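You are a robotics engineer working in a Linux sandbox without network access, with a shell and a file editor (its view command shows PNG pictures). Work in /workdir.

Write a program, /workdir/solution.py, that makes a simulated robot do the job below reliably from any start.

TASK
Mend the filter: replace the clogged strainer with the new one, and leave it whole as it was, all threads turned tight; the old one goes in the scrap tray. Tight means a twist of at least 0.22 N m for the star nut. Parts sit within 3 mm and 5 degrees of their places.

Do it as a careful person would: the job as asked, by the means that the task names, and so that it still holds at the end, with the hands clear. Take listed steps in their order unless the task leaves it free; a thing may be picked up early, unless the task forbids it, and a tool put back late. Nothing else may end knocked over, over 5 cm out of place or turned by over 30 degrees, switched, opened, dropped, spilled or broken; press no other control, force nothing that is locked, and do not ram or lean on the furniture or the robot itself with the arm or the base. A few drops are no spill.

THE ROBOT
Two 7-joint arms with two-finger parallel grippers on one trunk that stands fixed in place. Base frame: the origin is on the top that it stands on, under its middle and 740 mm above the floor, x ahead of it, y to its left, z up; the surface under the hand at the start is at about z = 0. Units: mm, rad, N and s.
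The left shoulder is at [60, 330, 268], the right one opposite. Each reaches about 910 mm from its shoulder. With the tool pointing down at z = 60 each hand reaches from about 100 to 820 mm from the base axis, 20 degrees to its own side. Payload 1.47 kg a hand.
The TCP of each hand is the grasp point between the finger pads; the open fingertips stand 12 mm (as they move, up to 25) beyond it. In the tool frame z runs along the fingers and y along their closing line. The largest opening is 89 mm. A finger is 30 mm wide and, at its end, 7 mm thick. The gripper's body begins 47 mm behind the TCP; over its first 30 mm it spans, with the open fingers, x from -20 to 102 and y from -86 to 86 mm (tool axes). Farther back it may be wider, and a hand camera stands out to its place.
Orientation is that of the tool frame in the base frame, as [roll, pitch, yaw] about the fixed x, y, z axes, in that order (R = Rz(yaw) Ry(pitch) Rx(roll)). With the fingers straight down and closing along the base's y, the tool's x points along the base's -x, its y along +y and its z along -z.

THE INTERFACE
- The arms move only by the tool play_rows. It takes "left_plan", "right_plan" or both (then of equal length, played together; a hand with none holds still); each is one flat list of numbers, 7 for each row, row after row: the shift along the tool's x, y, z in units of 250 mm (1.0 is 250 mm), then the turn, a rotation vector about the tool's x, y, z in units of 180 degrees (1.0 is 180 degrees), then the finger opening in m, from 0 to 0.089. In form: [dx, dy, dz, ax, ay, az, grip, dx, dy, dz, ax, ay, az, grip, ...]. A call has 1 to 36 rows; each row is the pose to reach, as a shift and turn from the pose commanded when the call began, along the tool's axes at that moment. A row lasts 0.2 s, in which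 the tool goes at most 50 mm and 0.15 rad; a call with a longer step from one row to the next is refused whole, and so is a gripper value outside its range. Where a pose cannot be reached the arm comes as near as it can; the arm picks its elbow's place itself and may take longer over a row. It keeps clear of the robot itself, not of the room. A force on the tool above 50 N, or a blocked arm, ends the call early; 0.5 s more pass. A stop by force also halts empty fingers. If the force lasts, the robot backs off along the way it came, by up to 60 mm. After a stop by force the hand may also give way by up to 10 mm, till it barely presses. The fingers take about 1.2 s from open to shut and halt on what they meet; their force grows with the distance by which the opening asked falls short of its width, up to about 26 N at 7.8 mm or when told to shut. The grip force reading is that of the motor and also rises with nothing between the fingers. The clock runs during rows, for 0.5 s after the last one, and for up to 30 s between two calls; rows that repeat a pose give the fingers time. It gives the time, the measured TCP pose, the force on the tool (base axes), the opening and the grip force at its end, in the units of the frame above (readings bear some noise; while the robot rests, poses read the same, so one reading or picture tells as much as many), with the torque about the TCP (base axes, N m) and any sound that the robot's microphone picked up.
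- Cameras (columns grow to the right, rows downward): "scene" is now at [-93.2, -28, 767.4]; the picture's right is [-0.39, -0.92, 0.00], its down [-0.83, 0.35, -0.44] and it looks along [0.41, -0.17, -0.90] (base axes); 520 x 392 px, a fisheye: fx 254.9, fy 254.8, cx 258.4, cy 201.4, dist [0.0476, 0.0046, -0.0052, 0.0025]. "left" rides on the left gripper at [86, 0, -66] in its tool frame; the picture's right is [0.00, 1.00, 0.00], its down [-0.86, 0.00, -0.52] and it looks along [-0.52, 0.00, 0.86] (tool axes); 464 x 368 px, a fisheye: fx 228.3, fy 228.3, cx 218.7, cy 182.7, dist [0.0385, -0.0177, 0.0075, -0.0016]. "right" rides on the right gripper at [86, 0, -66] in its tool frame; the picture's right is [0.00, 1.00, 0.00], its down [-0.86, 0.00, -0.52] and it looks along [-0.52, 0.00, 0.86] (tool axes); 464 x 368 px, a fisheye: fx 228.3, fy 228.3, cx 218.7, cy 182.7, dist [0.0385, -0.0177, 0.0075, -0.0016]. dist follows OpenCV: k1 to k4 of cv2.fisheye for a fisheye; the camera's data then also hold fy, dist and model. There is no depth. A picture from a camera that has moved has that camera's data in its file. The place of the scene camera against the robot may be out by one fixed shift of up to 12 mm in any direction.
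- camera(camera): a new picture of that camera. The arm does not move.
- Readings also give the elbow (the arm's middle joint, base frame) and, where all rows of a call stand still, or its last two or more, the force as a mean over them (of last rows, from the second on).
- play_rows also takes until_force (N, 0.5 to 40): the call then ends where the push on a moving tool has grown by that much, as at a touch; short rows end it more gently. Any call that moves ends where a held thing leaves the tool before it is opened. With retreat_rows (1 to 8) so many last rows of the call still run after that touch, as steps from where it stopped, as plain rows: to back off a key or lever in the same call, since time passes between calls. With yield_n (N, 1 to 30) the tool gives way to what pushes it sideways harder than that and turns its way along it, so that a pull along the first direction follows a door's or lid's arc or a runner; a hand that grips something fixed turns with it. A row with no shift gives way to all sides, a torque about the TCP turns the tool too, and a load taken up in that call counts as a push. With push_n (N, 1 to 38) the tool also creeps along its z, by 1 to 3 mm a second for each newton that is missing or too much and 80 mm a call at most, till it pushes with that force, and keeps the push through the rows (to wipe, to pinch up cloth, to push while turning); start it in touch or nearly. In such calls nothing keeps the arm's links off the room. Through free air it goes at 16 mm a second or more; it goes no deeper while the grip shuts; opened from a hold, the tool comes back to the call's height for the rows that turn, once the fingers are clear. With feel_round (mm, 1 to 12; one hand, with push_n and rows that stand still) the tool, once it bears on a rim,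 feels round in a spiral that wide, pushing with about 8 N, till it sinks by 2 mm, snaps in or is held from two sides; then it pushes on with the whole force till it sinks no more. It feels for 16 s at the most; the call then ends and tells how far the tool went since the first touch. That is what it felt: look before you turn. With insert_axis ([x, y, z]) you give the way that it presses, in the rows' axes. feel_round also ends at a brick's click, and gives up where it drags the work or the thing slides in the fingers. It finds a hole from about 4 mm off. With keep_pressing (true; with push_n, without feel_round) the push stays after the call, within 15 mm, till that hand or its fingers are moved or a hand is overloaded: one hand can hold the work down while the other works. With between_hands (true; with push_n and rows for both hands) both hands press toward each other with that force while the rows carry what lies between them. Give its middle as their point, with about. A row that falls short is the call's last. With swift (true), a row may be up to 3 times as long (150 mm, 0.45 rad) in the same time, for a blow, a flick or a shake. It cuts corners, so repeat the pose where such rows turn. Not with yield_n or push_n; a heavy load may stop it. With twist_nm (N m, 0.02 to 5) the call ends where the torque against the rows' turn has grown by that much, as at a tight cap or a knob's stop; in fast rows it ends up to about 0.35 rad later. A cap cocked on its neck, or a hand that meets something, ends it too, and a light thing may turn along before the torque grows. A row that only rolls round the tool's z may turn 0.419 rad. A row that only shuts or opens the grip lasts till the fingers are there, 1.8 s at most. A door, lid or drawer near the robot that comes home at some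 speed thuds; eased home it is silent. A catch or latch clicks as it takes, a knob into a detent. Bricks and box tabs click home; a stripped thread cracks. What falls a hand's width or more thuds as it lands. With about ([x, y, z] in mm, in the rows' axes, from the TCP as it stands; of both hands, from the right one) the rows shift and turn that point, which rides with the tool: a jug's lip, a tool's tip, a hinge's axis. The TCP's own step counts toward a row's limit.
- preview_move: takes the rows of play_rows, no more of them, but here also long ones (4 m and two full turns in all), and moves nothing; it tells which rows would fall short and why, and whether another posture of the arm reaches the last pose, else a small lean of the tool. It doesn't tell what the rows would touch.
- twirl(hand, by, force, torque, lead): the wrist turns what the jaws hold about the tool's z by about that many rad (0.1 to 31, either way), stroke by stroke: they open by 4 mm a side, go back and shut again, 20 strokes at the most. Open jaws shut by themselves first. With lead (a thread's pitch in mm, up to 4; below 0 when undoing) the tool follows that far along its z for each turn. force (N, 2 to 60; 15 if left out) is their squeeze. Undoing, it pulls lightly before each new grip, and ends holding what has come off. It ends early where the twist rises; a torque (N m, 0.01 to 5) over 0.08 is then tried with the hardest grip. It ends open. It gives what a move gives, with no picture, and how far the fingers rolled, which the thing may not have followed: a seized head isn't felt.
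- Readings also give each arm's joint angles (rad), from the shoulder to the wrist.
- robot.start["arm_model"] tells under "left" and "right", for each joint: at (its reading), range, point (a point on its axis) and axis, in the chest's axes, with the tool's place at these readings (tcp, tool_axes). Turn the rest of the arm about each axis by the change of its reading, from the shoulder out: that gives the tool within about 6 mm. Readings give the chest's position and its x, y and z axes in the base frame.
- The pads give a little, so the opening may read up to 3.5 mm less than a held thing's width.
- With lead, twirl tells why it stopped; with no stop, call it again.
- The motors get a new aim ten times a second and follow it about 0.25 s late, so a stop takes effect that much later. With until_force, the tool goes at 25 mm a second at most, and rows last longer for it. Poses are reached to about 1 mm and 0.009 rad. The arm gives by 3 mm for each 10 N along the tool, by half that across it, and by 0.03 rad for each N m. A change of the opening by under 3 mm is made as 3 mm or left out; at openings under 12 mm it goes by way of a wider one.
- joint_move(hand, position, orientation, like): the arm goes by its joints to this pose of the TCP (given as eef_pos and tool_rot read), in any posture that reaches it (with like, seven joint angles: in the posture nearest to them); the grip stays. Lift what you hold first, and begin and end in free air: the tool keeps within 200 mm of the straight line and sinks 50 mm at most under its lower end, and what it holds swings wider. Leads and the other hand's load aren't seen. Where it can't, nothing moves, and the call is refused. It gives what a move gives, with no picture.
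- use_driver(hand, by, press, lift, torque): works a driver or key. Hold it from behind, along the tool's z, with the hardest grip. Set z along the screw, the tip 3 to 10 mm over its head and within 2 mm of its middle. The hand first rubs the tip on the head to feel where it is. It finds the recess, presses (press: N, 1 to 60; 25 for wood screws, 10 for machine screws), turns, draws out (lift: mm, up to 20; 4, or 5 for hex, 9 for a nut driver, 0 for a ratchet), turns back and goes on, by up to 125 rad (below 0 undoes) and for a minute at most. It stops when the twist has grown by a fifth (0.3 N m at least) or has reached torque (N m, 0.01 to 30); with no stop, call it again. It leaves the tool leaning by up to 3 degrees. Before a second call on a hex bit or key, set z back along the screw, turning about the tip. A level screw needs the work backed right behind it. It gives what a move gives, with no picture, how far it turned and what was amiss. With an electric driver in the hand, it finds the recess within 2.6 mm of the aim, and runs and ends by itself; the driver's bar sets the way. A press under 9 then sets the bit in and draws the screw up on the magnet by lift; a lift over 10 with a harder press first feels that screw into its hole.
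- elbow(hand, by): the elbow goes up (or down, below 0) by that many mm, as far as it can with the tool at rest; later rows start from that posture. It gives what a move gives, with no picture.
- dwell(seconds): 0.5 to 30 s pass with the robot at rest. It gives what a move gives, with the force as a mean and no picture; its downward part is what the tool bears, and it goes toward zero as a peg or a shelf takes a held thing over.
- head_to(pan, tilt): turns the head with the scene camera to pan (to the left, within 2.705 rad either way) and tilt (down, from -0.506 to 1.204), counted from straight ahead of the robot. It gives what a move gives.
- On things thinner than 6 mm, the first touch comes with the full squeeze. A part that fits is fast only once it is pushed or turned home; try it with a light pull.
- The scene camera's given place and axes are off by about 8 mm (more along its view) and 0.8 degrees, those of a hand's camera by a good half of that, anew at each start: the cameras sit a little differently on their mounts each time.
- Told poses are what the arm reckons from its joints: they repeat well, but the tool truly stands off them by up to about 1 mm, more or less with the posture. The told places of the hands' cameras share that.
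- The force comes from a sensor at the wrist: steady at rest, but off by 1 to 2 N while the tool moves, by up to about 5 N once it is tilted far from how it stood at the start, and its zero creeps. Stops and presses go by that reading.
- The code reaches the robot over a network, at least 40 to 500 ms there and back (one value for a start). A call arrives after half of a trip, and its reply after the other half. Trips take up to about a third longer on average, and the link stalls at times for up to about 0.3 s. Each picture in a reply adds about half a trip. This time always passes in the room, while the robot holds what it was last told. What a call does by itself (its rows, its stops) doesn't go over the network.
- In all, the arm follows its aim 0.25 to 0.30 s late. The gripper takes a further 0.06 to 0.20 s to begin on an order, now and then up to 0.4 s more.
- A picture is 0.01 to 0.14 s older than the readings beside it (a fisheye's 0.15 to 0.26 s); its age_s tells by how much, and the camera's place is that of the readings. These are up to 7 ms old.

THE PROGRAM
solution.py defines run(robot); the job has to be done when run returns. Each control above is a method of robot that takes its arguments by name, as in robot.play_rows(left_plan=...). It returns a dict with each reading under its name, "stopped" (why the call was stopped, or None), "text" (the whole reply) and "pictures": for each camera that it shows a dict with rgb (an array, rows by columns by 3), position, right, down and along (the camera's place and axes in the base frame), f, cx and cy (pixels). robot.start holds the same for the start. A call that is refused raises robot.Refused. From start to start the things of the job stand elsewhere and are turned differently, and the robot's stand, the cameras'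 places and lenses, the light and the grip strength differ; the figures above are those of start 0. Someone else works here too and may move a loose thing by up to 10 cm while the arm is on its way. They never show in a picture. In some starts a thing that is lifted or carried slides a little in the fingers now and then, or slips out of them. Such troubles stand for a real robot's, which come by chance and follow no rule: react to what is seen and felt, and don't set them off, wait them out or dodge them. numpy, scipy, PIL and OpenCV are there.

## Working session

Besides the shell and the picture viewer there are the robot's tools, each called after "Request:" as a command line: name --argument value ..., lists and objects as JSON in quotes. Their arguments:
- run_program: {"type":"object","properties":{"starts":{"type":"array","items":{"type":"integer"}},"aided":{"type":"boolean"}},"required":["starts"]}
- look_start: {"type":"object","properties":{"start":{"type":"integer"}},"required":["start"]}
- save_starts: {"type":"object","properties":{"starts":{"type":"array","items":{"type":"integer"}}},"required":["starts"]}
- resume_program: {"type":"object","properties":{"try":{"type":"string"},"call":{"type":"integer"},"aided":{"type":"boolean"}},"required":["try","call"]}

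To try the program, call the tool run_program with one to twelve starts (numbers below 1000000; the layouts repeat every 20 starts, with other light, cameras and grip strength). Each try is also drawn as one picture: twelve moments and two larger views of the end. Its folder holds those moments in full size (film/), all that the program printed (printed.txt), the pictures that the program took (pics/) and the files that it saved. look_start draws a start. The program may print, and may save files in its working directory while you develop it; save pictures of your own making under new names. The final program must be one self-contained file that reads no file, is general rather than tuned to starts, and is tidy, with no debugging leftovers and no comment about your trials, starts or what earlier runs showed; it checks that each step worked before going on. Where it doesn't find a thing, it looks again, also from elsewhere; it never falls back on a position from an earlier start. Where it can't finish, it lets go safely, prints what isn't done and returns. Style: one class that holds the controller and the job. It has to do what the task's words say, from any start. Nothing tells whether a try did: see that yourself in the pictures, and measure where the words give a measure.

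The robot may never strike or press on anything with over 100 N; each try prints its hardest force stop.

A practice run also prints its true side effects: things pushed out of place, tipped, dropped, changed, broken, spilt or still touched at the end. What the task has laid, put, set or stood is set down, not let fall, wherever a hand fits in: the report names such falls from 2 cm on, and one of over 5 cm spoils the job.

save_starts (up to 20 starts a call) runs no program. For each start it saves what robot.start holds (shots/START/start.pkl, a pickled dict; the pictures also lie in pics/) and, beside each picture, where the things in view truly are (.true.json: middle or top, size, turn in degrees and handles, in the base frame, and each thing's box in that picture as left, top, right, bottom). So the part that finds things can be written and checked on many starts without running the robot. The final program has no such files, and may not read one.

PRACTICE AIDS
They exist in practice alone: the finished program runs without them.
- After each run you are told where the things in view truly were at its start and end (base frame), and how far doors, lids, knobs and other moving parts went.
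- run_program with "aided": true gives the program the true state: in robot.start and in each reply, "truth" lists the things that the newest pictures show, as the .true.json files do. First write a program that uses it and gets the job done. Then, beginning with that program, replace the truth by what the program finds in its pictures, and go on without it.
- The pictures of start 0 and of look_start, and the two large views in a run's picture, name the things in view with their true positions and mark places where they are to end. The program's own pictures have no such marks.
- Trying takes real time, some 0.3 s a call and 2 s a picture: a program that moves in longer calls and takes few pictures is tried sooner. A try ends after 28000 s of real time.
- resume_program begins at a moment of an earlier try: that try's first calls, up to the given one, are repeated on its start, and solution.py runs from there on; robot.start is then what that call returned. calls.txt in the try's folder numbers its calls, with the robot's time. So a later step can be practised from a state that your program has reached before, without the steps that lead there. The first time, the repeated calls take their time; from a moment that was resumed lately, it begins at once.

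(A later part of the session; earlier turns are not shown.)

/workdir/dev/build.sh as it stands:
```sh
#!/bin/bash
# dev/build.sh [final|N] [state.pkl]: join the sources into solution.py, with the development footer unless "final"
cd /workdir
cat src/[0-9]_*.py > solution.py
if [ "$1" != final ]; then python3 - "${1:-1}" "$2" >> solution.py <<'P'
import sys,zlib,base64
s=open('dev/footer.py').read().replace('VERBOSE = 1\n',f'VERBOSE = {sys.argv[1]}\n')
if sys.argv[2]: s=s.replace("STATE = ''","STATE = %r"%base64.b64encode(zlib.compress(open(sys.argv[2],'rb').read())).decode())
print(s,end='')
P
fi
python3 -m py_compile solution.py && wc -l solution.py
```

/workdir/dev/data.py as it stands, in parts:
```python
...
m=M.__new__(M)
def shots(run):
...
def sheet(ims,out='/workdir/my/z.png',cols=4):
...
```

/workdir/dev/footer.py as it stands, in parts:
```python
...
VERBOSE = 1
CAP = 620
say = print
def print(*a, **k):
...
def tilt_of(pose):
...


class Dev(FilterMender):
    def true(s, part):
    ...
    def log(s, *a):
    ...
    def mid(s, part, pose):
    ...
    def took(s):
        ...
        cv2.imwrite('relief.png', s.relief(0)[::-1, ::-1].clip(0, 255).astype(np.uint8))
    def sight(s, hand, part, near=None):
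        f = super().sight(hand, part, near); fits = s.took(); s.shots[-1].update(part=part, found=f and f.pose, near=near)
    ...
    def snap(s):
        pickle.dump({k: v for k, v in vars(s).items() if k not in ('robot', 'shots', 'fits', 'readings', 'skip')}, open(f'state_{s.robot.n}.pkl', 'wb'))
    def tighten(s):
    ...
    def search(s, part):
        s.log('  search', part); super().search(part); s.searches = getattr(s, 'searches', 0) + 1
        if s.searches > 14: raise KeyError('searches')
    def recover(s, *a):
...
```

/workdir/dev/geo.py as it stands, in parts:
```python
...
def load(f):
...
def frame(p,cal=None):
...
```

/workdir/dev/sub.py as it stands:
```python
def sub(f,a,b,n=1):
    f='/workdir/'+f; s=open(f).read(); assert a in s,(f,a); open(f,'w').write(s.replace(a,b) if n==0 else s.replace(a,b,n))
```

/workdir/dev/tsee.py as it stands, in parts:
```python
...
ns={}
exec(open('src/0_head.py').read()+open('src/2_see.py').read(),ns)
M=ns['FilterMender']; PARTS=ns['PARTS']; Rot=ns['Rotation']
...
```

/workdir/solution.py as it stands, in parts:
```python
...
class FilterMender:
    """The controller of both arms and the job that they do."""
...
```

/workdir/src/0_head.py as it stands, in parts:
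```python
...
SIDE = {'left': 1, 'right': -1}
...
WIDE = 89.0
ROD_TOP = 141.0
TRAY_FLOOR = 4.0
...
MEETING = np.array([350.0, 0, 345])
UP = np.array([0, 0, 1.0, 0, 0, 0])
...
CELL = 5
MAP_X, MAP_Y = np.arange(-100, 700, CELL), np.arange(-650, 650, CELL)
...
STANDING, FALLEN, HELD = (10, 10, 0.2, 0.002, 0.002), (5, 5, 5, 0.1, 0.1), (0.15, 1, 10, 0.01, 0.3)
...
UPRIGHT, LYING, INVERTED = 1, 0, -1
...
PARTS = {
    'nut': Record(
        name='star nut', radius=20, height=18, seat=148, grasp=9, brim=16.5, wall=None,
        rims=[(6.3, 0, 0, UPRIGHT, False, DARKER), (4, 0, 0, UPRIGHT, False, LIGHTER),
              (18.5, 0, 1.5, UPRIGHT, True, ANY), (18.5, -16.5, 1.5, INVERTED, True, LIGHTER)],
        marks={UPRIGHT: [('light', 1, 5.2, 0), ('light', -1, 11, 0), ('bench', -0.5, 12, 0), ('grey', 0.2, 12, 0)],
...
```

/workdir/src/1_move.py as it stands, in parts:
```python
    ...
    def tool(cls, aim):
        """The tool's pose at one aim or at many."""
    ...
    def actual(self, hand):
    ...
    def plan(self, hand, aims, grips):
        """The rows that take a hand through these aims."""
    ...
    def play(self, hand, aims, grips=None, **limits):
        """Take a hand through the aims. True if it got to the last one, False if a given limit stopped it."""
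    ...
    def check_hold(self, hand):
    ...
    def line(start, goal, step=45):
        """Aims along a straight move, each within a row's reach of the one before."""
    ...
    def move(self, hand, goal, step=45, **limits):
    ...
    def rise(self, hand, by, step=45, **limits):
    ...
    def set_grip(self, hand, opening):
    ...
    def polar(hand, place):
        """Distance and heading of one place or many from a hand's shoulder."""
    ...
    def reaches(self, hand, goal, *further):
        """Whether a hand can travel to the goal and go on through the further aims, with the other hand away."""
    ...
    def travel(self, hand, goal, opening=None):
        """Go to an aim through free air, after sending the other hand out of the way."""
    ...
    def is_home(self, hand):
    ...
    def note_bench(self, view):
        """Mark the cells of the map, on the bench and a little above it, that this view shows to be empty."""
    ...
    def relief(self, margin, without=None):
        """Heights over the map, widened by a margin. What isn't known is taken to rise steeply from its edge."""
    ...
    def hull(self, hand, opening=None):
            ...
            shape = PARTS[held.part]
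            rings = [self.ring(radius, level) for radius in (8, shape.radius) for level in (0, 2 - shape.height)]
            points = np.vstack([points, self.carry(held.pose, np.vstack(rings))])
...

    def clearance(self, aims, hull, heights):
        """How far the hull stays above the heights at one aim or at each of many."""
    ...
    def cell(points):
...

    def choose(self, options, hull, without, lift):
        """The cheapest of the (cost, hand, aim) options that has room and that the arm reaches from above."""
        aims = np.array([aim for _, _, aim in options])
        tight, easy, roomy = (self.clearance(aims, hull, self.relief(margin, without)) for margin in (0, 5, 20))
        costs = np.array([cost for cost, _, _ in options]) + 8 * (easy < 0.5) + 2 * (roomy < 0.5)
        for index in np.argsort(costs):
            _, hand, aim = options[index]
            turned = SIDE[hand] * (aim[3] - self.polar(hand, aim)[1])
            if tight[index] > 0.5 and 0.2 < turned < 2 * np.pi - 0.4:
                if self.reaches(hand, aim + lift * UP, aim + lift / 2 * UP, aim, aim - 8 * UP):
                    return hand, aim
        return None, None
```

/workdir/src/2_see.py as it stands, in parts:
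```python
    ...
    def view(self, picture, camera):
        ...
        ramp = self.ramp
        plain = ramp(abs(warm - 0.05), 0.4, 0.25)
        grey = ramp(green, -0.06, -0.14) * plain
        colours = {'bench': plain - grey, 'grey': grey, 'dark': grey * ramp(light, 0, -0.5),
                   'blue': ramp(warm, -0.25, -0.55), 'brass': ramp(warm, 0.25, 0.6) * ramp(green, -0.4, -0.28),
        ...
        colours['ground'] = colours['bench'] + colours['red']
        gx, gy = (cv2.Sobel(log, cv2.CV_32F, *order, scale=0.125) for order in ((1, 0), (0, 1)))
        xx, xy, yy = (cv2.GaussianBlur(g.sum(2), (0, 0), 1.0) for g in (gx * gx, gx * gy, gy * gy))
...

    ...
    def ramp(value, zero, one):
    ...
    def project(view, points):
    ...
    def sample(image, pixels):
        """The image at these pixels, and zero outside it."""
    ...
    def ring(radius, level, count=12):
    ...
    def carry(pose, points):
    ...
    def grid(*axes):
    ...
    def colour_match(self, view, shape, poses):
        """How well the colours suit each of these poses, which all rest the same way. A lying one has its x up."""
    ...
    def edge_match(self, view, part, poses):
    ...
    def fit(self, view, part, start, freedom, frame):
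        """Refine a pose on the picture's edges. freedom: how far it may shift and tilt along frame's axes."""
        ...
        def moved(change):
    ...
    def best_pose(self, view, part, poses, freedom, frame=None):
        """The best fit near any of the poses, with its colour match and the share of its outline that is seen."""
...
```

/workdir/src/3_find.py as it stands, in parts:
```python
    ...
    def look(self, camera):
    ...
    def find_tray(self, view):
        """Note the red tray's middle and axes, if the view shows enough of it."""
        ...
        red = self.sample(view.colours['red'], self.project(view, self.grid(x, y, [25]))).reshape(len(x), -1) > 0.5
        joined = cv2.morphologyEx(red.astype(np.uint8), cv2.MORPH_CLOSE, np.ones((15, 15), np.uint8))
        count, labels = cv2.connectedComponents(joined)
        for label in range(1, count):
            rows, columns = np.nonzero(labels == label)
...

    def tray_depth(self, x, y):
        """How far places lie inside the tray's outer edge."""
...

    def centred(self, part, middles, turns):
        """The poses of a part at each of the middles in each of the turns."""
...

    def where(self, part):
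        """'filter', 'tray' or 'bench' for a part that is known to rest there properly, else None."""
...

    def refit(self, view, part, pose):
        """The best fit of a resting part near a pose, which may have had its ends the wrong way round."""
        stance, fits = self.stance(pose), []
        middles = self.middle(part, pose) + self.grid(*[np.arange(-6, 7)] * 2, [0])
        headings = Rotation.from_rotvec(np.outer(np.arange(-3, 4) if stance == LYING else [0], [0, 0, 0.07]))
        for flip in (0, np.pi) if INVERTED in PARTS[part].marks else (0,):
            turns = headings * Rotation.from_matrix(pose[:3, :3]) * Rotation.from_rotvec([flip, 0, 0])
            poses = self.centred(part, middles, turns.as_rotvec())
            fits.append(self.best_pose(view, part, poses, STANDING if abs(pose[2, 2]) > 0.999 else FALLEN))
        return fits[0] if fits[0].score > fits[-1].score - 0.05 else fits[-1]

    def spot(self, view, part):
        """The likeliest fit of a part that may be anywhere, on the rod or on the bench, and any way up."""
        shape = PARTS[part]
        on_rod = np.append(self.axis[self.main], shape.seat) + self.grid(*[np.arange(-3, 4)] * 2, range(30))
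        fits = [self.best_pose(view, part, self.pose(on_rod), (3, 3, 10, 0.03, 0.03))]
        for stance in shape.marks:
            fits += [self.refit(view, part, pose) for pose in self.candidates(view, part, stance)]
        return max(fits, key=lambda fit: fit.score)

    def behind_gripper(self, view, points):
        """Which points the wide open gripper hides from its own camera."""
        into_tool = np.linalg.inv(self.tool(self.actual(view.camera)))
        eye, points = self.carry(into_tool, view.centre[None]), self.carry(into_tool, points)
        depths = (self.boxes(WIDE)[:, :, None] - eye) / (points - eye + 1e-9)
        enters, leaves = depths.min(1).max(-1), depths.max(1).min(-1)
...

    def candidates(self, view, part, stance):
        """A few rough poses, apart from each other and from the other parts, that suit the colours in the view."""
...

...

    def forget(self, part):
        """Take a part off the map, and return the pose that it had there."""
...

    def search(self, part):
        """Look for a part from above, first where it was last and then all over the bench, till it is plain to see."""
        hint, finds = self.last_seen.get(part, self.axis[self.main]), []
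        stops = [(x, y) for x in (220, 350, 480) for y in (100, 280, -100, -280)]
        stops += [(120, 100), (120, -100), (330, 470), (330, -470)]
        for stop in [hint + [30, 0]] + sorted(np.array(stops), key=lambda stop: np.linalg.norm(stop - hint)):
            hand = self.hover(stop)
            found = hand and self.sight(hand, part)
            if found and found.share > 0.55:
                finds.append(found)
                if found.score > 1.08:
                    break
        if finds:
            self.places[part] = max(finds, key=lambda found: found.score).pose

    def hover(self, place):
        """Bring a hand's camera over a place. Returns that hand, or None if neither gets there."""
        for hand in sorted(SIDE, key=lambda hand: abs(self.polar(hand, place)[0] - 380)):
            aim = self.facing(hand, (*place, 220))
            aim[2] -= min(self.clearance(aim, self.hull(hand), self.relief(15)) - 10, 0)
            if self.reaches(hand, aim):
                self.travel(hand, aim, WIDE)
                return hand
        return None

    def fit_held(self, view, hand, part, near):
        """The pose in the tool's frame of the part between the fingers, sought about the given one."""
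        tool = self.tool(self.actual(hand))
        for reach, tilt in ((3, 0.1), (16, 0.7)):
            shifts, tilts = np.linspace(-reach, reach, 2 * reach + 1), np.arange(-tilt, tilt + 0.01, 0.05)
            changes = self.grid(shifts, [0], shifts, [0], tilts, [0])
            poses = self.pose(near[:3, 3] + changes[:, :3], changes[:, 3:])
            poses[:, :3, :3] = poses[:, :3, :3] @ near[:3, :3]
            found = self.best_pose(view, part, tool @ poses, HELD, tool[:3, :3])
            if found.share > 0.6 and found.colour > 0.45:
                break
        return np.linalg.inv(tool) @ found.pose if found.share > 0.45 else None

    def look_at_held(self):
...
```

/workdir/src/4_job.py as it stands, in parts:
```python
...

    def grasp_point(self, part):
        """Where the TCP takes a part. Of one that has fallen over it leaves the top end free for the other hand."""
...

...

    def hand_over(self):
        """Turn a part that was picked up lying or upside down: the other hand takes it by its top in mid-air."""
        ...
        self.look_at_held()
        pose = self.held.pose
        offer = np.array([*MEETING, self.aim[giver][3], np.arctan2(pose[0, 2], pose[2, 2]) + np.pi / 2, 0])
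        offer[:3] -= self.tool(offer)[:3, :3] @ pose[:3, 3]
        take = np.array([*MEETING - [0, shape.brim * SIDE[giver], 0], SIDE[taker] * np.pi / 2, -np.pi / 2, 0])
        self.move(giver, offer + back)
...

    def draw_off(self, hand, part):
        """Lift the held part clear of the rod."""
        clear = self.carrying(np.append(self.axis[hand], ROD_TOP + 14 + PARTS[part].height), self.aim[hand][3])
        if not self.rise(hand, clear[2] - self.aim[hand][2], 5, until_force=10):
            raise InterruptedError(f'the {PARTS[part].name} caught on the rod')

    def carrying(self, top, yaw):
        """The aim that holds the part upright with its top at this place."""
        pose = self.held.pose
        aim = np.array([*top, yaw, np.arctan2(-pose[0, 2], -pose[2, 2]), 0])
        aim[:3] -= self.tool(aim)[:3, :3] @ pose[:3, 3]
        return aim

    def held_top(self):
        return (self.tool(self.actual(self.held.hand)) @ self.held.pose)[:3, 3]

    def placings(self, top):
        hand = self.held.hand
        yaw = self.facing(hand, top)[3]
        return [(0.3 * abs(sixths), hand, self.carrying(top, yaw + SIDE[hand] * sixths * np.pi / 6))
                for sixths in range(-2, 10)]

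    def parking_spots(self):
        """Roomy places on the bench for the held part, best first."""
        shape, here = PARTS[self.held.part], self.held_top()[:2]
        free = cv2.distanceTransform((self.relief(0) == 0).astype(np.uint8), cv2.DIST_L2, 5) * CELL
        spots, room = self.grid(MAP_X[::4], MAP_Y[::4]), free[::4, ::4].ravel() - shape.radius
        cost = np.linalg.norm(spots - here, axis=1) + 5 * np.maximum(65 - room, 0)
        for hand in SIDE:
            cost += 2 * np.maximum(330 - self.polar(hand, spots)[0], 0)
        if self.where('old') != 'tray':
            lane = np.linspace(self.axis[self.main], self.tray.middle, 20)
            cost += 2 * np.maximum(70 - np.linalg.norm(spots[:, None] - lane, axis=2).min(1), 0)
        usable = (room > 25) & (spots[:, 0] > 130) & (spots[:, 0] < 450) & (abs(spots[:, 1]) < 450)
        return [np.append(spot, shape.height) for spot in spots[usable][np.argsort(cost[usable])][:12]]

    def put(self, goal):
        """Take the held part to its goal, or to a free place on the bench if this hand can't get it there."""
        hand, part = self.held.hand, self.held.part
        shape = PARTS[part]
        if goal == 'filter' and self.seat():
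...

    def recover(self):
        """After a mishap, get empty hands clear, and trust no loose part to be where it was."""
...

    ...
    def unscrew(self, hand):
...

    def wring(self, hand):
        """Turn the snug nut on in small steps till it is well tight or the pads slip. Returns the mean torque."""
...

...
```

```bash
cd /workdir && mkdir -p old && cp -r src old/src_024 && cat > dev/e1.py <<'E'
import re
from sub import sub
def swap(f,start,end,new):
    f='/workdir/'+f; s=open(f).read(); i=s.index(start); j=s.index(end,i) if end else len(s); open(f,'w').write(s[:i]+new+s[j:])

sub('src/2_see.py',"""        plain = ramp(abs(warm - 0.05), 0.4, 0.25)
""","""        red = ramp(warm / 2 - green, 0.26, 0.36) * ramp(warm / 2 + green, 0.1, 0)
        plain = ramp(abs(warm - 0.05), 0.4, 0.25) * (1 - red)
""")
swap('src/2_see.py',"        colours = {'bench'","        gx, gy =","""        colours = {'bench': plain - grey, 'ground': plain - grey + red, 'red': red, 'grey': grey, 'light': light,
                   'dark': grey * ramp(light, 0, -0.5), 'blue': ramp(warm, -0.25, -0.55),
                   'brass': ramp(warm, 0.25, 0.6) * ramp(green, -0.4, -0.28)}
""")

swap('src/3_find.py',"    def centred(","    def where(",'''    def centred(self, part, middles, headings, tilt):
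        """The poses of a part at each of the middles, tilted so far with its foot toward each of the headings."""
        turns = Rotation.from_euler('ZY', self.grid(headings, [-tilt])).as_rotvec()
        poses = self.pose(np.reshape(middles, (-1, 1, 3))) @ self.pose(0, turns)
        return poses.reshape(-1, 4, 4) @ self.pose([0, 0, PARTS[part].height / 2])

    @staticmethod
    def level(part, stance):
        """The height of the middle of a part that rests on the bench."""
        return PARTS[part].radius if stance == LYING else PARTS[part].height / 2

''')
swap('src/3_find.py',"    def refit(","    def behind_gripper(",'''    def refit(self, view, part, pose):
        """The best fit of a resting part near a pose, which may have had its ends the wrong way round."""
        standing, fits = abs(pose[2, 2]) > 0.995, []
        tilt = np.arccos(np.round(pose[2, 2]) if standing else pose[2, 2])
        headings = np.arctan2(-pose[1, 2], -pose[0, 2]) + 0.07 * (np.zeros(1) if standing else np.arange(-3, 4))
        middles = self.middle(part, pose) + self.grid(*[np.arange(-6, 7)] * 2, [0])
        for flip in (0, np.pi) if INVERTED in PARTS[part].marks else (0,):
            poses = self.centred(part, middles, headings + flip, abs(flip - tilt))
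            fits.append(self.best_pose(view, part, poses, STANDING if standing else FALLEN))
        return fits[0] if fits[0].score > fits[-1].score - 0.05 else fits[-1]

    def spot(self, views, part):
        """Fits in the last view of a part that may be anywhere, on the rod or on the bench, and any way up."""
        shape = PARTS[part]
        on_rod = np.append(self.axis[self.main], shape.seat) + self.grid(*[np.arange(-3, 4)] * 2, range(30))
        fits = [self.best_pose(views[-1], part, self.pose(on_rod), (3, 3, 10, 0.03, 0.03))]
        for stance in shape.marks:
            fits += [self.refit(views[-1], part, pose) for pose in self.candidates(views, part, stance)]
        return sorted(filter(self.convincing, fits), key=lambda fit: -fit.score)

    @staticmethod
    def convincing(fit):
        return fit.share > 0.45 and fit.colour > 0.4

''')
swap('src/3_find.py',"    def candidates(","    def forget(",'''    def occupied(self, views, points):
        """The points that the last view has in sight and that none of the views shows against the bench or tray."""
        points = points[np.linalg.norm(points - views[-1].centre, axis=1) < 450]
        for view in views:
            ground = cv2.erode(view.colours['ground'], np.ones((3, 3), np.uint8))
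            points = points[self.sample(ground, self.project(view, points)) < 0.8]
        points = points[self.sample(1 - views[-1].colours['ground'], self.project(views[-1], points)) > 0.3]
        for other, pose in self.places.items():
            points = points[np.linalg.norm(points - self.middle(other, pose), axis=1) > 30]
        return points[~self.behind_gripper(views[-1], points)]

    def candidates(self, views, part, stance):
        """A few rough poses on the bench, apart from each other, that suit the colours and edges in the last view."""
        view, shape, step = views[-1], PARTS[part], 3 if stance != LYING or part == 'nut' else 4
        middles = self.grid(np.arange(-60, 620, step), np.arange(-560, 560, step), [self.level(part, stance)])
        in_tray = self.tray_depth(*middles.T[:2]) > 0
        middles[:, 2] += TRAY_FLOOR * in_tray
        middles = self.occupied(views, middles[self.bare[self.cell(middles)].any(1) | in_tray | (part == 'new')])
        beside = self.project(view, middles[:, None] + self.ring(shape.radius + 12, 0))
        middles = middles[self.sample(view.colours['ground'], beside).mean(1) > 0.25]
        if not len(middles):
            return []
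        headings = np.arange(24) * np.pi / 12 if stance == LYING else [0]
        poses = self.centred(part, middles, headings, (1 - stance) * np.pi / 2)
        colour = self.colour_match(view, shape, poses)
        keep = np.argsort(-colour)[:4000]
        poses = poses[keep]
        score, found = np.minimum(colour[keep], 0.8) + self.edge_match(view, part, poses), []
        while len(found) < 3 and score.max() > 0.4:
            found.append(poses[score.argmax()])
            score[np.linalg.norm(poses[:, :3, 3] - found[-1][:3, 3], axis=1) < 15] = 0
        return found

    def watch(self, hand, part):
        """Bring a part's pose up to date. If it isn't where it was, it is taken off the map and the result is False."""
        view = self.look(hand)
        self.note_bench(view)
        found = self.refit(view, part, self.forget(part))
        if self.convincing(found):
            self.places[part] = found.pose
        return part in self.places

''')
swap('src/3_find.py',"    def search(","    def fit_held(",'''    def search(self, part):
        """Look for a part, first where it was last and then all over the bench, till a second look bears out a find."""
        hint, views, refuted = self.last_seen.get(part, self.axis[self.main]), [], []
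        stops = [(x, y) for x in (220, 350, 480) for y in (100, 280, -100, -280)]
        stops += [(120, 100), (120, -100), (330, 470), (330, -470)]
        for stop in [hint + [30, 0]] + sorted(np.array(stops), key=lambda stop: np.linalg.norm(stop - hint)):
            hand = self.hover(stop, 220)
            if not hand:
                continue
            views = views[-1:] + [self.look('scene'), self.look(hand)]
            self.note_bench(views[-1])
            for found in self.spot(views, part):
                middle = self.middle(part, found.pose)
                if all(np.linalg.norm(middle - place) > 10 for place in refuted):
                    if self.confirm(part, found):
                        return
                    refuted.append(middle)

    def confirm(self, part, found):
        """Look at a find from close by and from another side, and put the part on the map if it is there."""
        self.places[part], middle = found.pose, self.middle(part, found.pose)
        hand = self.hover(middle[:2], middle[2] + 120, 0.9)
        if hand and self.watch(hand, part):
            return True
        self.places.pop(part, None)
        return False

    def hover(self, place, height, turn=0):
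        """Bring a hand's camera over a place. Returns that hand, or None if neither gets there."""
        for hand in sorted(SIDE, key=lambda hand: abs(self.polar(hand, place)[0] - 380) + 100 * self.is_home(hand)):
            aim = self.facing(hand, (*place, height)) + [0, 0, 0, SIDE[hand] * turn, 0, 0]
            aim[2] -= min(self.clearance(aim, self.hull(hand, WIDE), self.relief(15)) - 10, 0)
            if self.reaches(hand, aim):
                self.travel(hand, aim, WIDE)
                return hand
        return None

''')

sub('src/1_move.py',"for radius in (8, shape.radius) for level in (0, 2 - shape.height)]","for radius in (8, shape.radius - 2) for level in (-2, 2 - shape.height)]")
swap('src/1_move.py',"    def choose(",None,'''    def choose(self, options, hull, without, lift):
        """The cheapest of the (cost, hand, aim) options that has room and that the arm reaches from above."""
        options = [(cost, hand, aim) for cost, hand, aim in options
                   if 0.2 < SIDE[hand] * (aim[3] - self.polar(hand, aim)[1]) < 2 * np.pi - 0.4]
        aims = np.reshape([aim for _, _, aim in options], (-1, 6))
        tight, easy, roomy = (self.clearance(aims, hull, self.relief(margin, without)) > 0.5 for margin in (0, 5, 20))
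        costs = np.array([cost for cost, _, _ in options]) - 8 * easy - 2 * roomy
        for index in [index for index in np.argsort(costs) if tight[index]][:60]:
            _, hand, aim = options[index]
            if self.reaches(hand, aim + lift * UP, aim + lift / 2 * UP, aim, aim - 8 * UP):
                return hand, aim
        return None, None

''')

swap('src/4_job.py',"    def grasp_point(","    def hand_over(",'''    def in_hand(self, part, pose, aim):
        """A part's pose in the tool's frame. The new strainer's top is whichever end points away from the camera."""
        pose = np.linalg.inv(self.tool(aim)) @ pose
        turned = part == 'new' and pose[0, 2] > 0.7
        return pose @ self.pose([0, 0, -PARTS[part].height], [np.pi, 0, 0]) if turned else pose

    @staticmethod
    def slant(pose):
        """The lean of the tool that makes a part held in this pose stand or lie square on the bench."""
        return (np.arctan2(-pose[0, 2], -pose[2, 2]) + np.pi / 4) % (np.pi / 2) - np.pi / 4

    def free_end(self, pose):
        """How far the top of a part held in this pose stands out from the pads."""
        return ((pose[:3, 3] - self.grid([-15, 15], [0], [-3, 24])) @ pose[:3, 2]).min()

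    def can_offer(self, part, pose):
        """Whether the other hand can take a part that is held in this pose by its top."""
        return pose[2, 2] > -0.35 and pose[0, 2] < 0.35 and self.free_end(pose) > 21.5 - PARTS[part].brim

    def grasps(self, part, preferred):
        """Ways to take a part where it is now, as (cost, hand, aim). The pads always close square to its axis."""
        pose, shape, options = self.places[part], PARTS[part], []
        axis, stance = pose[:3, 2], self.stance(pose)
        levels = {UPRIGHT: [shape.grasp - 12], INVERTED: [12 - shape.height - shape.brim],
                  LYING: [shape.brim - 42, 42 - shape.brim - shape.height, -8, 8 - shape.height]}[stance]
        for hand in SIDE:
            facing = self.facing(hand, pose[:3, 3])[3]
            yaws = (facing if abs(axis[2]) > 0.99 else np.arctan2(axis[1], axis[0])) + np.arange(-18, 19) * np.pi / 6
            for yaw in yaws[abs(yaws - facing) < 2 * np.pi]:
                across = axis[1] * np.cos(yaw) - axis[0] * np.sin(yaw)
                banks = [-np.arctan2(across * stance, abs(axis[2]))] if stance else [0, -0.3, 0.3] * int(abs(across) < 0.1)
                for bank, lean, level in self.grid(banks, (0, 0.27, -0.27, 0.55, -0.55), levels):
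                    aim = np.array([*pose[:3, 3] + level * axis, yaw, lean, bank])
                    aim[:3] -= 12 * self.tool(aim)[:3, 2]
                    aim[2] = max(aim[2], 26.5 + 10 * abs(lean) + (shape.radius + 14) * abs(bank))
                    held = self.in_hand(part, pose, aim)
                    handy = part == 'old' or self.stance(held) == -UPRIGHT or self.can_offer(part, held)
                    cost = 8 * abs(lean) + 12 * abs(self.slant(held)) + 10 * abs(bank) + 0.6 * abs(yaw - facing)
                    cost += 3 * (hand != preferred) + 12 * (not handy) + 0.03 * abs(level + shape.height / 2)
                    options += [(cost, hand, aim)] * int(abs(bank) < 0.31)
        return options

    def pick(self, part, preferred):
        """Close in on a part, looking on the way, and lift it. Does nothing more if the part has been moved."""
        shape, first = PARTS[part], self.places[part]
        opening = 2 * shape.radius + 18
        hand, aim = self.choose(self.grasps(part, preferred), self.hull(preferred, opening), part, 80)
        if hand is None:
            raise InterruptedError(f'no hand can get at the {shape.name}')
        offset = aim[:3] - self.middle(part, first)
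        self.travel(hand, aim + 80 * UP, opening)
        for height in (80, 32 - shape.grasp, 0):
            if height < 80 and not self.move(hand, aim + height * UP, 4, until_force=5):
                raise InterruptedError(f'the fingers met something on the way down to the {shape.name}')
            if not self.watch(hand, part) or self.places[part][:3, 2] @ first[:3, 2] < 0.985:
                self.rise(hand, 80 - height)
                return
            aim[:2] = (self.middle(part, self.places[part]) + offset)[:2]
        seated, place = self.where(part) == 'filter', self.middle(part, self.places[part])[:2]
        if seated and part in ('nut', 'dome'):
            self.seats[part, hand] = place
        self.move(hand, aim)
        self.set_grip(hand, 0)
        if abs(self.readings[hand + '_finger_gap'] - 2 * shape.radius) > 5:
            raise InterruptedError(f'the fingers did not close on the {shape.name}')
        self.take_hold(hand, part)
        if seated and part == 'nut':
            self.unscrew(hand)
        if np.linalg.norm(place - self.axis[hand]) < 30:
            self.draw_off(hand, part)
        else:
            self.rise(hand, 20, 10)

    def take_hold(self, hand, part):
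        """Note how the part sits in the fingers while its pose is known, and what a free fit makes of that."""
        view, resting = self.look(hand), self.forget(part)
        found = self.refit(view, part, resting)
        if found.share > 0.45 and found.pose[:3, 2] @ resting[:3, 2] > 0.9:
            resting = found.pose
        pose = self.in_hand(part, resting, self.actual(hand))
        seen = self.fit_held(view, hand, part, pose)
        bias = np.zeros(6) if seen is None else np.append((pose - seen)[:3, 3], np.cross(seen[:3, 2], pose[:3, 2]))
        self.held = Record(hand=hand, part=part, pose=pose, bias=bias)

''')
sub('src/4_job.py',"""        take = np.array([*MEETING - [0, shape.brim * SIDE[giver], 0], SIDE""","""        brim = max(shape.brim, 25.5 - self.free_end(pose))
        take = np.array([*MEETING - [0, brim * SIDE[giver], 0], SIDE""")
sub('src/4_job.py',"""        pose = self.held.pose
        offer =""","""        pose = self.held.pose
        if not self.can_offer(part, pose):
            return
        offer =""")
swap('src/4_job.py',"    def draw_off(","    def recover(",'''    def draw_off(self, hand, part):
        """Lift the held part clear of the rod."""
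        if not self.rise(hand, ROD_TOP + 14 + PARTS[part].height / 2 - self.held_middle()[2], 5, until_force=10):
            raise InterruptedError(f'the {PARTS[part].name} caught on the rod')

    def carrying(self, middle, yaw):
        """The aim that holds the part square to the bench with its middle at this place."""
        aim = np.array([*middle, yaw, self.slant(self.held.pose), 0])
        aim[:3] -= self.tool(aim)[:3, :3] @ self.middle(self.held.part, self.held.pose)
        return aim

    def held_pose(self):
        return self.tool(self.actual(self.held.hand)) @ self.held.pose

    def held_middle(self):
        return self.middle(self.held.part, self.held_pose())

    def placings(self, middle, best=0):
        """Ways to hold the part at a place, as (cost, hand, aim), with yaws in sixths of a half turn from facing it."""
        hand = self.held.hand
        yaw = self.facing(hand, middle)[3]
        return [(0.3 * abs(sixths - best), hand, self.carrying(middle, yaw + SIDE[hand] * sixths * np.pi / 6))
                for sixths in range(best - 2, 10)]

    def parking_spots(self, stance):
        """Roomy places on the bench for the held part, best first."""
        part = self.held.part
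        free = cv2.distanceTransform((self.relief(0) == 0).astype(np.uint8), cv2.DIST_L2, 5) * CELL
        spots, room = self.grid(MAP_X[::4], MAP_Y[::4]), free[::4, ::4].ravel() - PARTS[part].radius
        cost = np.linalg.norm(spots - self.held_middle()[:2], axis=1)
        cost += 5 * np.maximum((65 if stance == UPRIGHT else 110) - room, 0)
        for hand in SIDE:
            cost += 2 * np.maximum(330 - self.polar(hand, spots)[0], 0)
        if self.where('old') != 'tray':
            lane = np.linspace(self.axis[self.main], self.tray.middle, 20)
            cost += 2 * np.maximum(70 - np.linalg.norm(spots[:, None] - lane, axis=2).min(1), 0)
        usable = (room > 25) & (spots[:, 0] > 130) & (spots[:, 0] < 450) & (abs(spots[:, 1]) < 450)
        return [np.append(spot, self.level(part, stance)) for spot in spots[usable][np.argsort(cost[usable])][:12]]

    def put(self, goal):
        """Take the held part to its goal, or to a free place on the bench if this hold can't get it there."""
        hand, part, stance = self.held.hand, self.held.part, -self.stance(self.held.pose)
        if goal == 'filter' and stance == UPRIGHT and self.seat():
            return
        in_tray = np.append(self.tray.middle, TRAY_FLOOR + self.level(part, stance))
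        hull = self.hull(hand, 2 * PARTS[part].radius + 16)
        for spot in [in_tray] * (goal == 'tray') + self.parking_spots(stance):
            _, aim = self.choose(self.placings(spot + [0, 0, 6]), hull, None, 30)
            if aim is not None:
                break
        else:
            raise RuntimeError(f'there is no place to set the {PARTS[part].name} down')
        self.travel(hand, aim + (55 if spot is in_tray else 20) * UP)
        view = self.look_at_held()
        if spot is in_tray and (not self.find_tray(view) or self.tray_depth(*spot[:2]) < 50):
            return
        self.move(hand, self.carrying(spot + [0, 0, 20], aim[3]), 15)
        self.move(hand, self.carrying(spot + [0, 0, 6], aim[3]), 4, until_force=3)
        self.move(hand, self.carrying(spot - [0, 0, 6], aim[3]), 1.5, until_force=3)
        self.release(spot[2])

    def seat(self):
        """Lower the held part over the rod and let go once it is home. False if it won't go there in this hold."""
        hand, part = self.held.hand, self.held.part
        shape = PARTS[part]
        home = shape.seat - shape.height / 2 + (8 if part == 'nut' else 0)
        centre = self.seats.get((part, hand), self.axis[hand])
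        above = np.append(centre, ROD_TOP + 8 + shape.height / 2)
        _, aim = self.choose(self.placings(above, 3 * (part == 'nut')), self.hull(hand), None, 10)
        if aim is None:
            return False
        self.travel(hand, aim + 6 * UP)
        for tries, offset in enumerate(np.vstack([np.zeros((2, 3)), self.ring(1.3, 0, 4), self.ring(2.4, 0, 8)])):
            self.look_at_held()
            self.move(hand, self.carrying(above + offset, aim[3]), 10)
            self.aim[hand] += 0.3 * (self.actual(hand) - self.aim[hand])
            near, deep = (self.carrying(offset + [*centre, z], aim[3]) for z in (min(home + 30, above[2]), home - 3))
            if self.move(hand, near, 4, until_force=4):
                self.move(hand, deep, 1.5, until_force=4)
            if self.held_middle()[2] > home + 1.5:
                self.move(hand, deep, 1.5, until_force=5)
            self.look_at_held()
            if self.start_thread(hand, tries > 0) if part == 'nut' else self.held_middle()[2] < home + 3:
                self.release(home)
                return True
            self.draw_off(hand, part)
        return False

    def release(self, level):
        """Let go of the part, whose middle is at this level, draw back and look where it has ended."""
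        hand, part = self.held.hand, self.held.part
        self.places[part] = self.pose([0, 0, level - self.held_middle()[2]]) @ self.held_pose()
        self.held = None
        self.set_grip(hand, 2 * PARTS[part].radius + 16)
        self.rise(hand, 45, 15)
        self.watch(hand, part)

    def transfer(self, part, goal, preferred):
        """Get a part to its goal, however often it has to be found and taken anew."""
        for _ in range(20):
            try:
                if not self.held:
                    for missing in [name for name in reversed(PARTS) if name not in self.places]:
                        self.search(missing)
                    if part not in self.places:
                        self.search(part)
                    if part not in self.places:
                        raise RuntimeError(f'the {PARTS[part].name} is nowhere to be seen')
                    if self.where(part) == goal:
                        return
                    self.pick(part, preferred)
                elif goal != 'tray' and self.can_offer(part, self.held.pose):
                    self.hand_over()
                else:
                    self.put(goal)
            except InterruptedError as trouble:
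                print(f'Trying again: {trouble}.')
                self.recover()
        raise RuntimeError(f'the {PARTS[part].name} would not go to the {goal}')

''')
sub('src/4_job.py',"""    def wring(""",'''    def start_thread(self, hand, feel):
        """Turn the held nut a little way on, if need be after feeling for the rod. True if it then bears a pull."""
        if feel:
            down = self.tool(self.aim[hand])[2, :3] * -1
            self.readings = self.robot.play_rows(**self.plan(hand, [self.aim[hand]] * 2, 0), push_n=6, feel_round=4,
                                                 insert_axis=down.tolist())
            self.aim[hand] = self.actual(hand)
            self.check_hold(hand)
        lift = self.carrying(self.held_middle(), self.aim[hand][3])
        yaws = self.aim[hand][3] - np.linspace(0.1, 0.8, 8)
        rows = [self.carrying(self.held_middle() - [0, 0, 1], yaw) + self.aim[hand] - lift for yaw in yaws]
        self.play(hand, rows)
        return not self.rise(hand, 8, 1, until_force=7.5)

    def wring(''')
E
cd dev && python3 e1.py && cd .. && dev/build.sh
```

```text
1275 solution.py
```

```bash
cd /workdir/dev && python3 - <<'E'
from sub import sub
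sub('src/4_job.py',"until_force=7.5)","until_force=5)")
sub('src/4_job.py',"down = self.tool(self.aim[hand])[2, :3] * -1","down = -self.tool(self.aim[hand])[2, :3]")
s=open('footer.py').read()
i=s.index("    def sight("); j=s.index("    def choose(")
s=s[:i]+'''    def watch(s, hand, part):
        near = s.places[part]; ok = super().watch(hand, part); fits = s.took(); p = s.places.get(part); s.shots[-1].update(part=part, found=p, near=near)
        s.log('  watch', part, hand[0], *([None] if p is None else (s.mid(part, p), tilt_of(p))), max(fits), 'true', s.true(part)); return ok
    def spot(s, views, part):
        f = super().spot(views, part); s.took(); s.shots[-1].update(part=part, spot=True, bare=np.packbits(s.bare))
        s.log('  spot', part, views[-1].camera[0], [(s.mid(part, x.pose).round().tolist(), round(tilt_of(x.pose)), round(float(x.share), 2), round(float(x.colour), 2)) for x in f[:3]], 'true', s.true(part)); return f
    def start_thread(s, hand, feel):
        r = super().start_thread(hand, feel); s.log('  thread', feel, r, s.true('nut')); return r
'''+s[j:]
s=s.replace("pickle.dump({k: v for k, v in vars(s).items() if k not in ('robot', 'shots', 'fits', 'readings', 'skip')}","pickle.dump({k: v for k, v in vars(s).items() if k not in ('robot', 'shots', 'fits', 'readings', 'skip', 'rng', 'dropped')}")
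open('footer.py','w').write(s)
E
cat > t8.py <<'E'
# regression: refit on logged watch shots, old against new colour maps; tray in hand and scene views
from data import *
import collections
old={}; exec(''.join(open(f).read() for f in sorted(glob.glob('/workdir/old/src_024/[0-9]_*.py'))),old); o=old['FilterMender'].__new__(old['FilterMender'])
res=collections.defaultdict(list)
for k in range(3,13):
    for s in shots(f'024_start{k}'):
        if s.get('found') is not None and s.get('near') is not None and s['part'] in s['true'] and np.linalg.norm(m.middle(s['part'],s['found'])-s['true'][s['part']]['centre'])<6:
            v=view(s); o.mount=m.mount; w=o.view(v.picture,s['camera']); p=s['found'][None]; sh=PARTS[s['part']]
            res[s['part']].append((o.colour_match(w,sh,p)[0],m.colour_match(v,sh,p)[0]))
        if s['camera']=='scene' or (s['held'] and s['held']['part']=='old' and s['tool'][1,3]<-90):
            v=view(s); ok=m.find_tray(v); t=[t['centre'][:2] for t in s['truth'] if t['name']=='scrap tray']
            print(k,s['camera'][0],ok,(m.tray.middle-t[0]).round() if ok and t else '',end=' | ')
print()
for p,r in res.items():
    r=np.array(r); print(p,len(r),'old',np.percentile(r[:,0],[0,5,50]),'new',np.percentile(r[:,1],[0,5,50]))
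E
python3 t8.py
```

```text
3 s True [ 4. 24.] | 3 r True [3. 1.] | 4 s True [ 19. -10.] | 4 s True [ 14. -13.] | 4 s True [19. -8.] | 4 r False  | 5 s True [-2.  4.] | 5 r False  | 6 s True [ 1. 28.] | 6 s True [10. 24.] | 6 r True [ 3. -7.] | 7 s True [-0.  3.] | 7 r True [3. 1.] | 8 s True [-7. 11.] | 8 r True [15. -1.] | 9 s True [14. -7.] | 9 r True [21. -2.] | 10 s True [-1.  9.] | 10 r True [ 4. -2.] | 11 s True [ 23. -26.] | 11 r True [ 6. -1.] | 12 s True [6. 9.] | 12 r False  | 
nut 70 old [0.42 0.44 0.69] new [0.39 0.44 0.68]
dome 88 old [0.74 0.76 0.89] new [0.74 0.76 0.89]
old 40 old [0.72 0.74 0.94] new [0.72 0.74 0.94]
new 48 old [0.63 0.92 1.  ] new [0.63 0.92 1.  ]
```

```bash
cd /workdir/dev && cat > t9.py <<'E'
from data import *
ims=[[],[]]
for k in (4,5,12,8,9,6):
    for s in shots(f'024_start{k}'):
        if (s['held'] and s['held']['part']=='old' and s['tool'][1,3]<-90):
            v=view(s); c=[t['centre'][:2] for t in s['truth'] if t['name']=='scrap tray'][0]
            px=m.project(v, m.grid(c[0]+np.arange(-120,120),c[1]+np.arange(-120,120),[25]))
            ims[0].append(m.sample(v.rgb,px).reshape(240,240,3)[::-1,::-1,::-1].astype(np.uint8))
            ims[1].append(np.dstack([(255*m.sample(v.colours['red'],px).reshape(240,240)[::-1,::-1]).astype(np.uint8)]*3)); break
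sheet(ims[0]+ims[1],cols=6)
E
python3 t9.py
```

```text
(no output)
```

View /workdir/my/z.png

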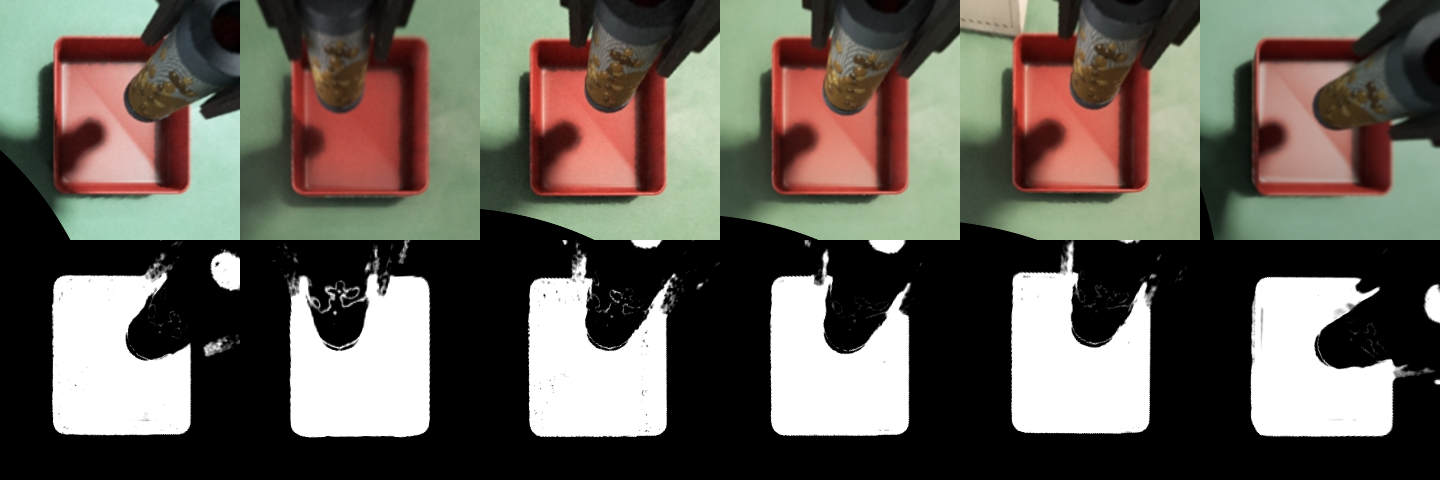

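```bash
cd /workdir/dev && python3 - <<'E'
from sub import sub
sub('src/3_find.py',"""        joined = cv2.morphologyEx(red.astype(np.uint8), cv2.MORPH_CLOSE, np.ones((15, 15), np.uint8))
        count, labels = cv2.connectedComponents(joined)
""","""        solid = cv2.morphologyEx(cv2.medianBlur(red.astype(np.uint8), 5), cv2.MORPH_OPEN, np.ones((11, 11), np.uint8))
        count, labels = cv2.connectedComponents(solid)
""")
sub('src/3_find.py',"cv2.erode(view.colours['ground'], np.ones((3, 3), np.uint8))","cv2.erode(view.colours['ground'], np.ones((7, 7), np.uint8))")
E
python3 t8.py | head -1; cat > t7.py <<'E'
from data import *
for f in sorted(glob.glob('/workdir/runs/02[34]_start4/pics/*scene.png'))[:4]+sorted(glob.glob('/workdir/shots/*/pics/*scene.png')):
    m.mount={'scene':np.zeros(6)}; v=m.view(load(f),'scene'); print(int(m.find_tray(v)),end='')
print()
E
python3 t7.py
cat > t10.py <<'E'
# grasp coverage for random fallen poses
from data import *
import time
rng=np.random.default_rng(1); out=[]
for run,part,others in (('024_start9','dome',['nut','new']),('024_start4','new',['nut','dome']),('024_start7','nut',['dome','old','new'])):
    st=pickle.load(open(sorted(glob.glob(f'/workdir/runs/{run}/state_*.pkl'),key=lambda f:int(f.split('_')[-1][:-4]))[{'dome':4,'new':3,'nut':5}[part]],'rb'))
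    j=M.__new__(M); vars(j).update(st); j.readings={'left_finger_gap':89,'right_finger_gap':89}; j.held=None; j.reaches=lambda h,g,*a:200<j.polar(h,g)[0]<720
    j.places.pop(part,None); sh=PARTS[part]; H=j.relief(0); img=cv2.cvtColor(cv2.resize(H.clip(0,255).astype(np.uint8),None,fx=5,fy=5,interpolation=0),cv2.COLOR_GRAY2BGR); tally={}
    t0=time.time()
    for k in range(110):
        while True:
            stance=rng.choice([0,0,0,1,-1] if part!='nut' else [0,1,1,-1,-1]); xy=j.axis['left']+rng.normal(0,95,2)
            pose=j.centred(part,[*xy,j.level(part,stance)],[rng.uniform(0,6.3)],(1-stance)*np.pi/2)[0]
            pts=j.carry(pose,np.vstack([j.ring(sh.radius-3,z) for z in np.linspace(-2,2-sh.height,5)]))
            if (H[j.cell(pts)]<=np.maximum(pts[:,2],15)).all(): break
        if part=='new' and stance==-1: pose=j.centred(part,[*xy,36],[0],0)[0]
        j.places[part]=pose; hand,aim=j.choose(j.grasps(part,'left'),j.hull('left',2*sh.radius+18),part,80)
        kind='none' if hand is None else 'ok' if j.stance(j.in_hand(part,pose,aim))==-1 or j.can_offer(part,j.in_hand(part,pose,aim)) else 'relay'
        tally[kind]=tally.get(kind,0)+1
        if hand and abs(aim[5])>0.1: tally['bank']=tally.get('bank',0)+1
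        if hand and abs(aim[4])>0.4: tally['lean']=tally.get('lean',0)+1
        a,b=[(int(p[1]+652),int(p[0]+102)) for p in j.carry(pose,np.array([[0,0,0],[0,0,-sh.height]]))]
        cv2.line(img,a,b,{'none':(0,0,255),'ok':(0,200,0),'relay':(0,200,255)}[kind],2 if stance==0 else 7); j.places.pop(part)
    print(part,tally,(time.time()-t0)/110); c=j.axis['left'].astype(int); out.append(img[c[0]+100-230:c[0]+100+230,c[1]+650-230:c[1]+650+230][::-1,::-1])
sheet(out,cols=3)
E
python3 t10.py
```

```text
3 s True [ 5. 24.] | 3 r True [-6.  1.] | 4 s True [20. -9.] | 4 s True [ 15. -12.] | 4 s True [19. -8.] | 4 r True [ 4. -2.] | 5 s True [-3.  3.] | 5 r True [ 3. -1.] | 6 s True [ 1. 27.] | 6 s True [11. 25.] | 6 r True [ 3. -2.] | 7 s True [0. 4.] | 7 r True [-12.  -0.] | 8 s True [-8. 12.] | 8 r True [3. 0.] | 9 s True [14. -7.] | 9 r True [ 7. -2.] | 10 s True [0. 9.] | 10 r True [-1. -1.] | 11 s True [ 23. -25.] | 11 r True [ 3. -1.] | 12 s True [5. 9.] | 12 r True [2. 2.] | 
111111111111111111111111
dome {'ok': 103, 'bank': 3, 'none': 2, 'relay': 5, 'lean': 1} 0.31200039170005106
new {'ok': 102, 'bank': 4, 'none': 7, 'lean': 1, 'relay': 1} 0.31267557144165037
nut {'ok': 87, 'none': 15, 'relay': 8, 'bank': 5} 0.25700975331393155
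```

View /workdir/my/z.png

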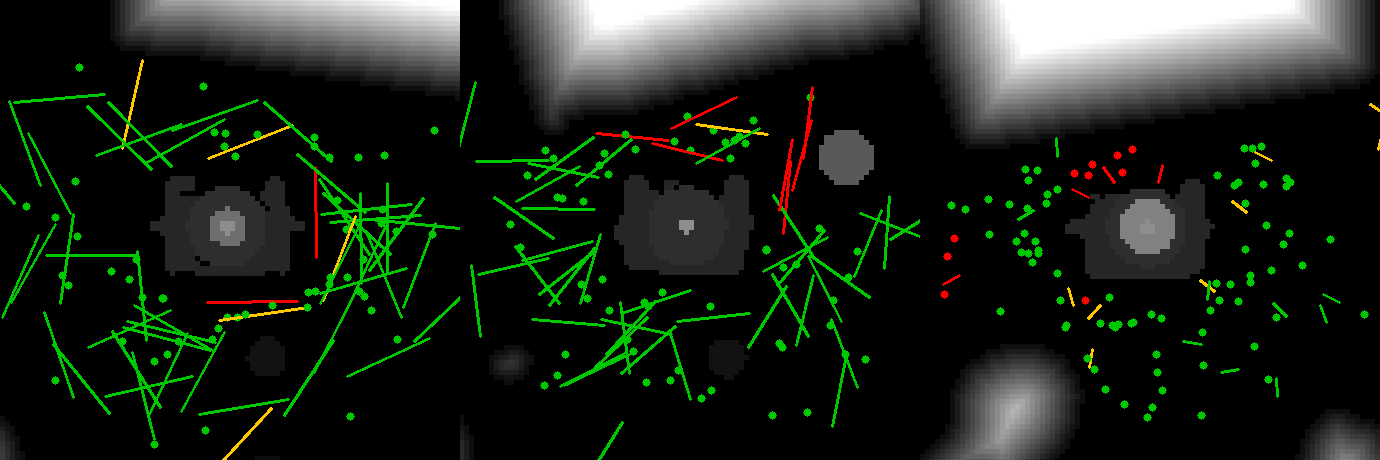

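```bash
cd /workdir && sed -i 's/^CAP = 620/CAP = 1300/; s/if s.searches > 14/if s.searches > 30/' dev/footer.py && cat > dev/x2.py <<'E'


import random
def play(s, hand, aims, grips=None, **limits):
    aims = np.array(aims)
    if not hasattr(s, 'rng'): s.rng = random.Random(int(s.robot.start['left_eef_pos'][2] * 10) + SEED); s.dropped = set()
    if s.held and s.held.hand == hand and not limits and len(aims) > 2 and s.stage not in s.dropped and abs(aims[-1] - s.aim[hand])[:2].max() > 40 and aims[-1, 2] < 280 and s.stage in STAGES:
        s.dropped.add(s.stage)
        way = np.linalg.norm(aims[:, :2] - s.aim[hand][:2], axis=1)
        k = min(int(np.searchsorted(way, s.rng.uniform(0, min(way[-1] - 30, 170)))), len(aims) - 2)
        g = np.full(len(aims), float(s.grip[hand])); g[k:] = WIDE; part = s.held.part; s.held = None
        FilterMender.play(s, hand, aims[:k + 3], g[:k + 3]); s.last_seen[part] = s.actual(hand)[:2]
        s.log('  INJECTED DROP', part, aims[k]); raise InterruptedError('drop')
    return FilterMender.play(s, hand, aims, grips, **limits)
Dev.play = play
SEED = 0
STAGES = (1, 2, 3, 4, 5, 6)
E
dev/build.sh && cat dev/x2.py >> solution.py && python3 -c "import ast;ast.parse(open('solution.py').read())" && python3 -m pyflakes solution.py 2>&1 | head
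```

```text
1280 solution.py
python3.13: No module named pyflakes
```

Request:
run_program --starts '[13,14]' --aided true

```text
start 13: the program ran to its end; ended at 858 s after 648 calls; force stops 0; side effects: none; picture: runs/027_start13/film.png
truly, at the start (base frame, mm): strainer middle [348.0, 256.0, 36.0], turned 99.0 degrees; filter dome middle [290.0, 150.0, 85.0], turned -90.0 degrees; star nut middle [290.0, 150.0, 139.0], turned -90.0 degrees; clogged strainer middle [290.0, 150.0, 76.0], turned -90.0 degrees; scrap top [320.0, -210.0, 4.0], turned -90.0 degrees; leaflet middle [540.0, 20.0, 133.0], turned -88.0 degrees; scrap tray middle [320.0, -210.0, 18.0], turned -90.0 degrees
truly, at the end (base frame, mm): strainer middle [348.0, 256.0, 36.0], turned 99.0 degrees; filter dome middle [290.0, 150.0, 85.0], turned -90.0 degrees; star nut middle [147.0, -32.0, 9.0], turned 108.0 degrees; clogged strainer middle [290.0, 150.0, 76.0], turned -90.0 degrees; scrap top [320.0, -210.0, 4.0], turned -90.0 degrees; leaflet middle [540.0, 20.0, 133.0], turned -88.0 degrees; scrap tray middle [320.0, -210.0, 18.0], turned -90.0 degrees; parts tub middle [600.0, 600.0, 35.0], turned -3.0 degrees
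missing)
    ~~~~~~~~~~~^^^^^^^^^
  File "solution.py", line 1266, in search
    if s.searches > 30: raise KeyError('searches')
                        ^^^^^^^^^^^^^^^^^^^^^^^^^^
KeyError: 'searches'

start 14: the program ran to its end; ended at 539 s after 328 calls; force stops 0; side effects: none; picture: runs/027_start14/film.png
truly, at the start (base frame, mm): strainer middle [218.0, 168.0, 36.0], turned 44.0 degrees; filter dome middle [290.0, 0.0, 85.0], turned -90.0 degrees; star nut middle [290.0, 0.0, 139.0], turned -90.0 degrees; clogged strainer middle [290.0, 0.0, 76.0], turned -90.0 degrees; scrap top [320.0, -360.0, 4.0], turned -90.0 degrees; leaflet middle [564.0, 90.0, 133.0], turned -85.0 degrees; scrap tray middle [320.0, -360.0, 18.0], turned -90.0 degrees
truly, at the end (base frame, mm): strainer middle [218.0, 168.0, 36.0], turned 44.0 degrees; filter dome middle [296.0, 8.0, 104.0], turned -92.0 degrees; star nut middle [381.0, -129.0, 9.0], turned 105.0 degrees; clogged strainer middle [292.0, 2.0, 78.0], turned -94.0 degrees; scrap top [320.0, -360.0, 4.0], turned -90.0 degrees; scrap tray middle [320.0, -360.0, 18.0], turned -90.0 degrees; parts tub middle [600.0, 450.0, 35.0], turned -3.0 degrees
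```

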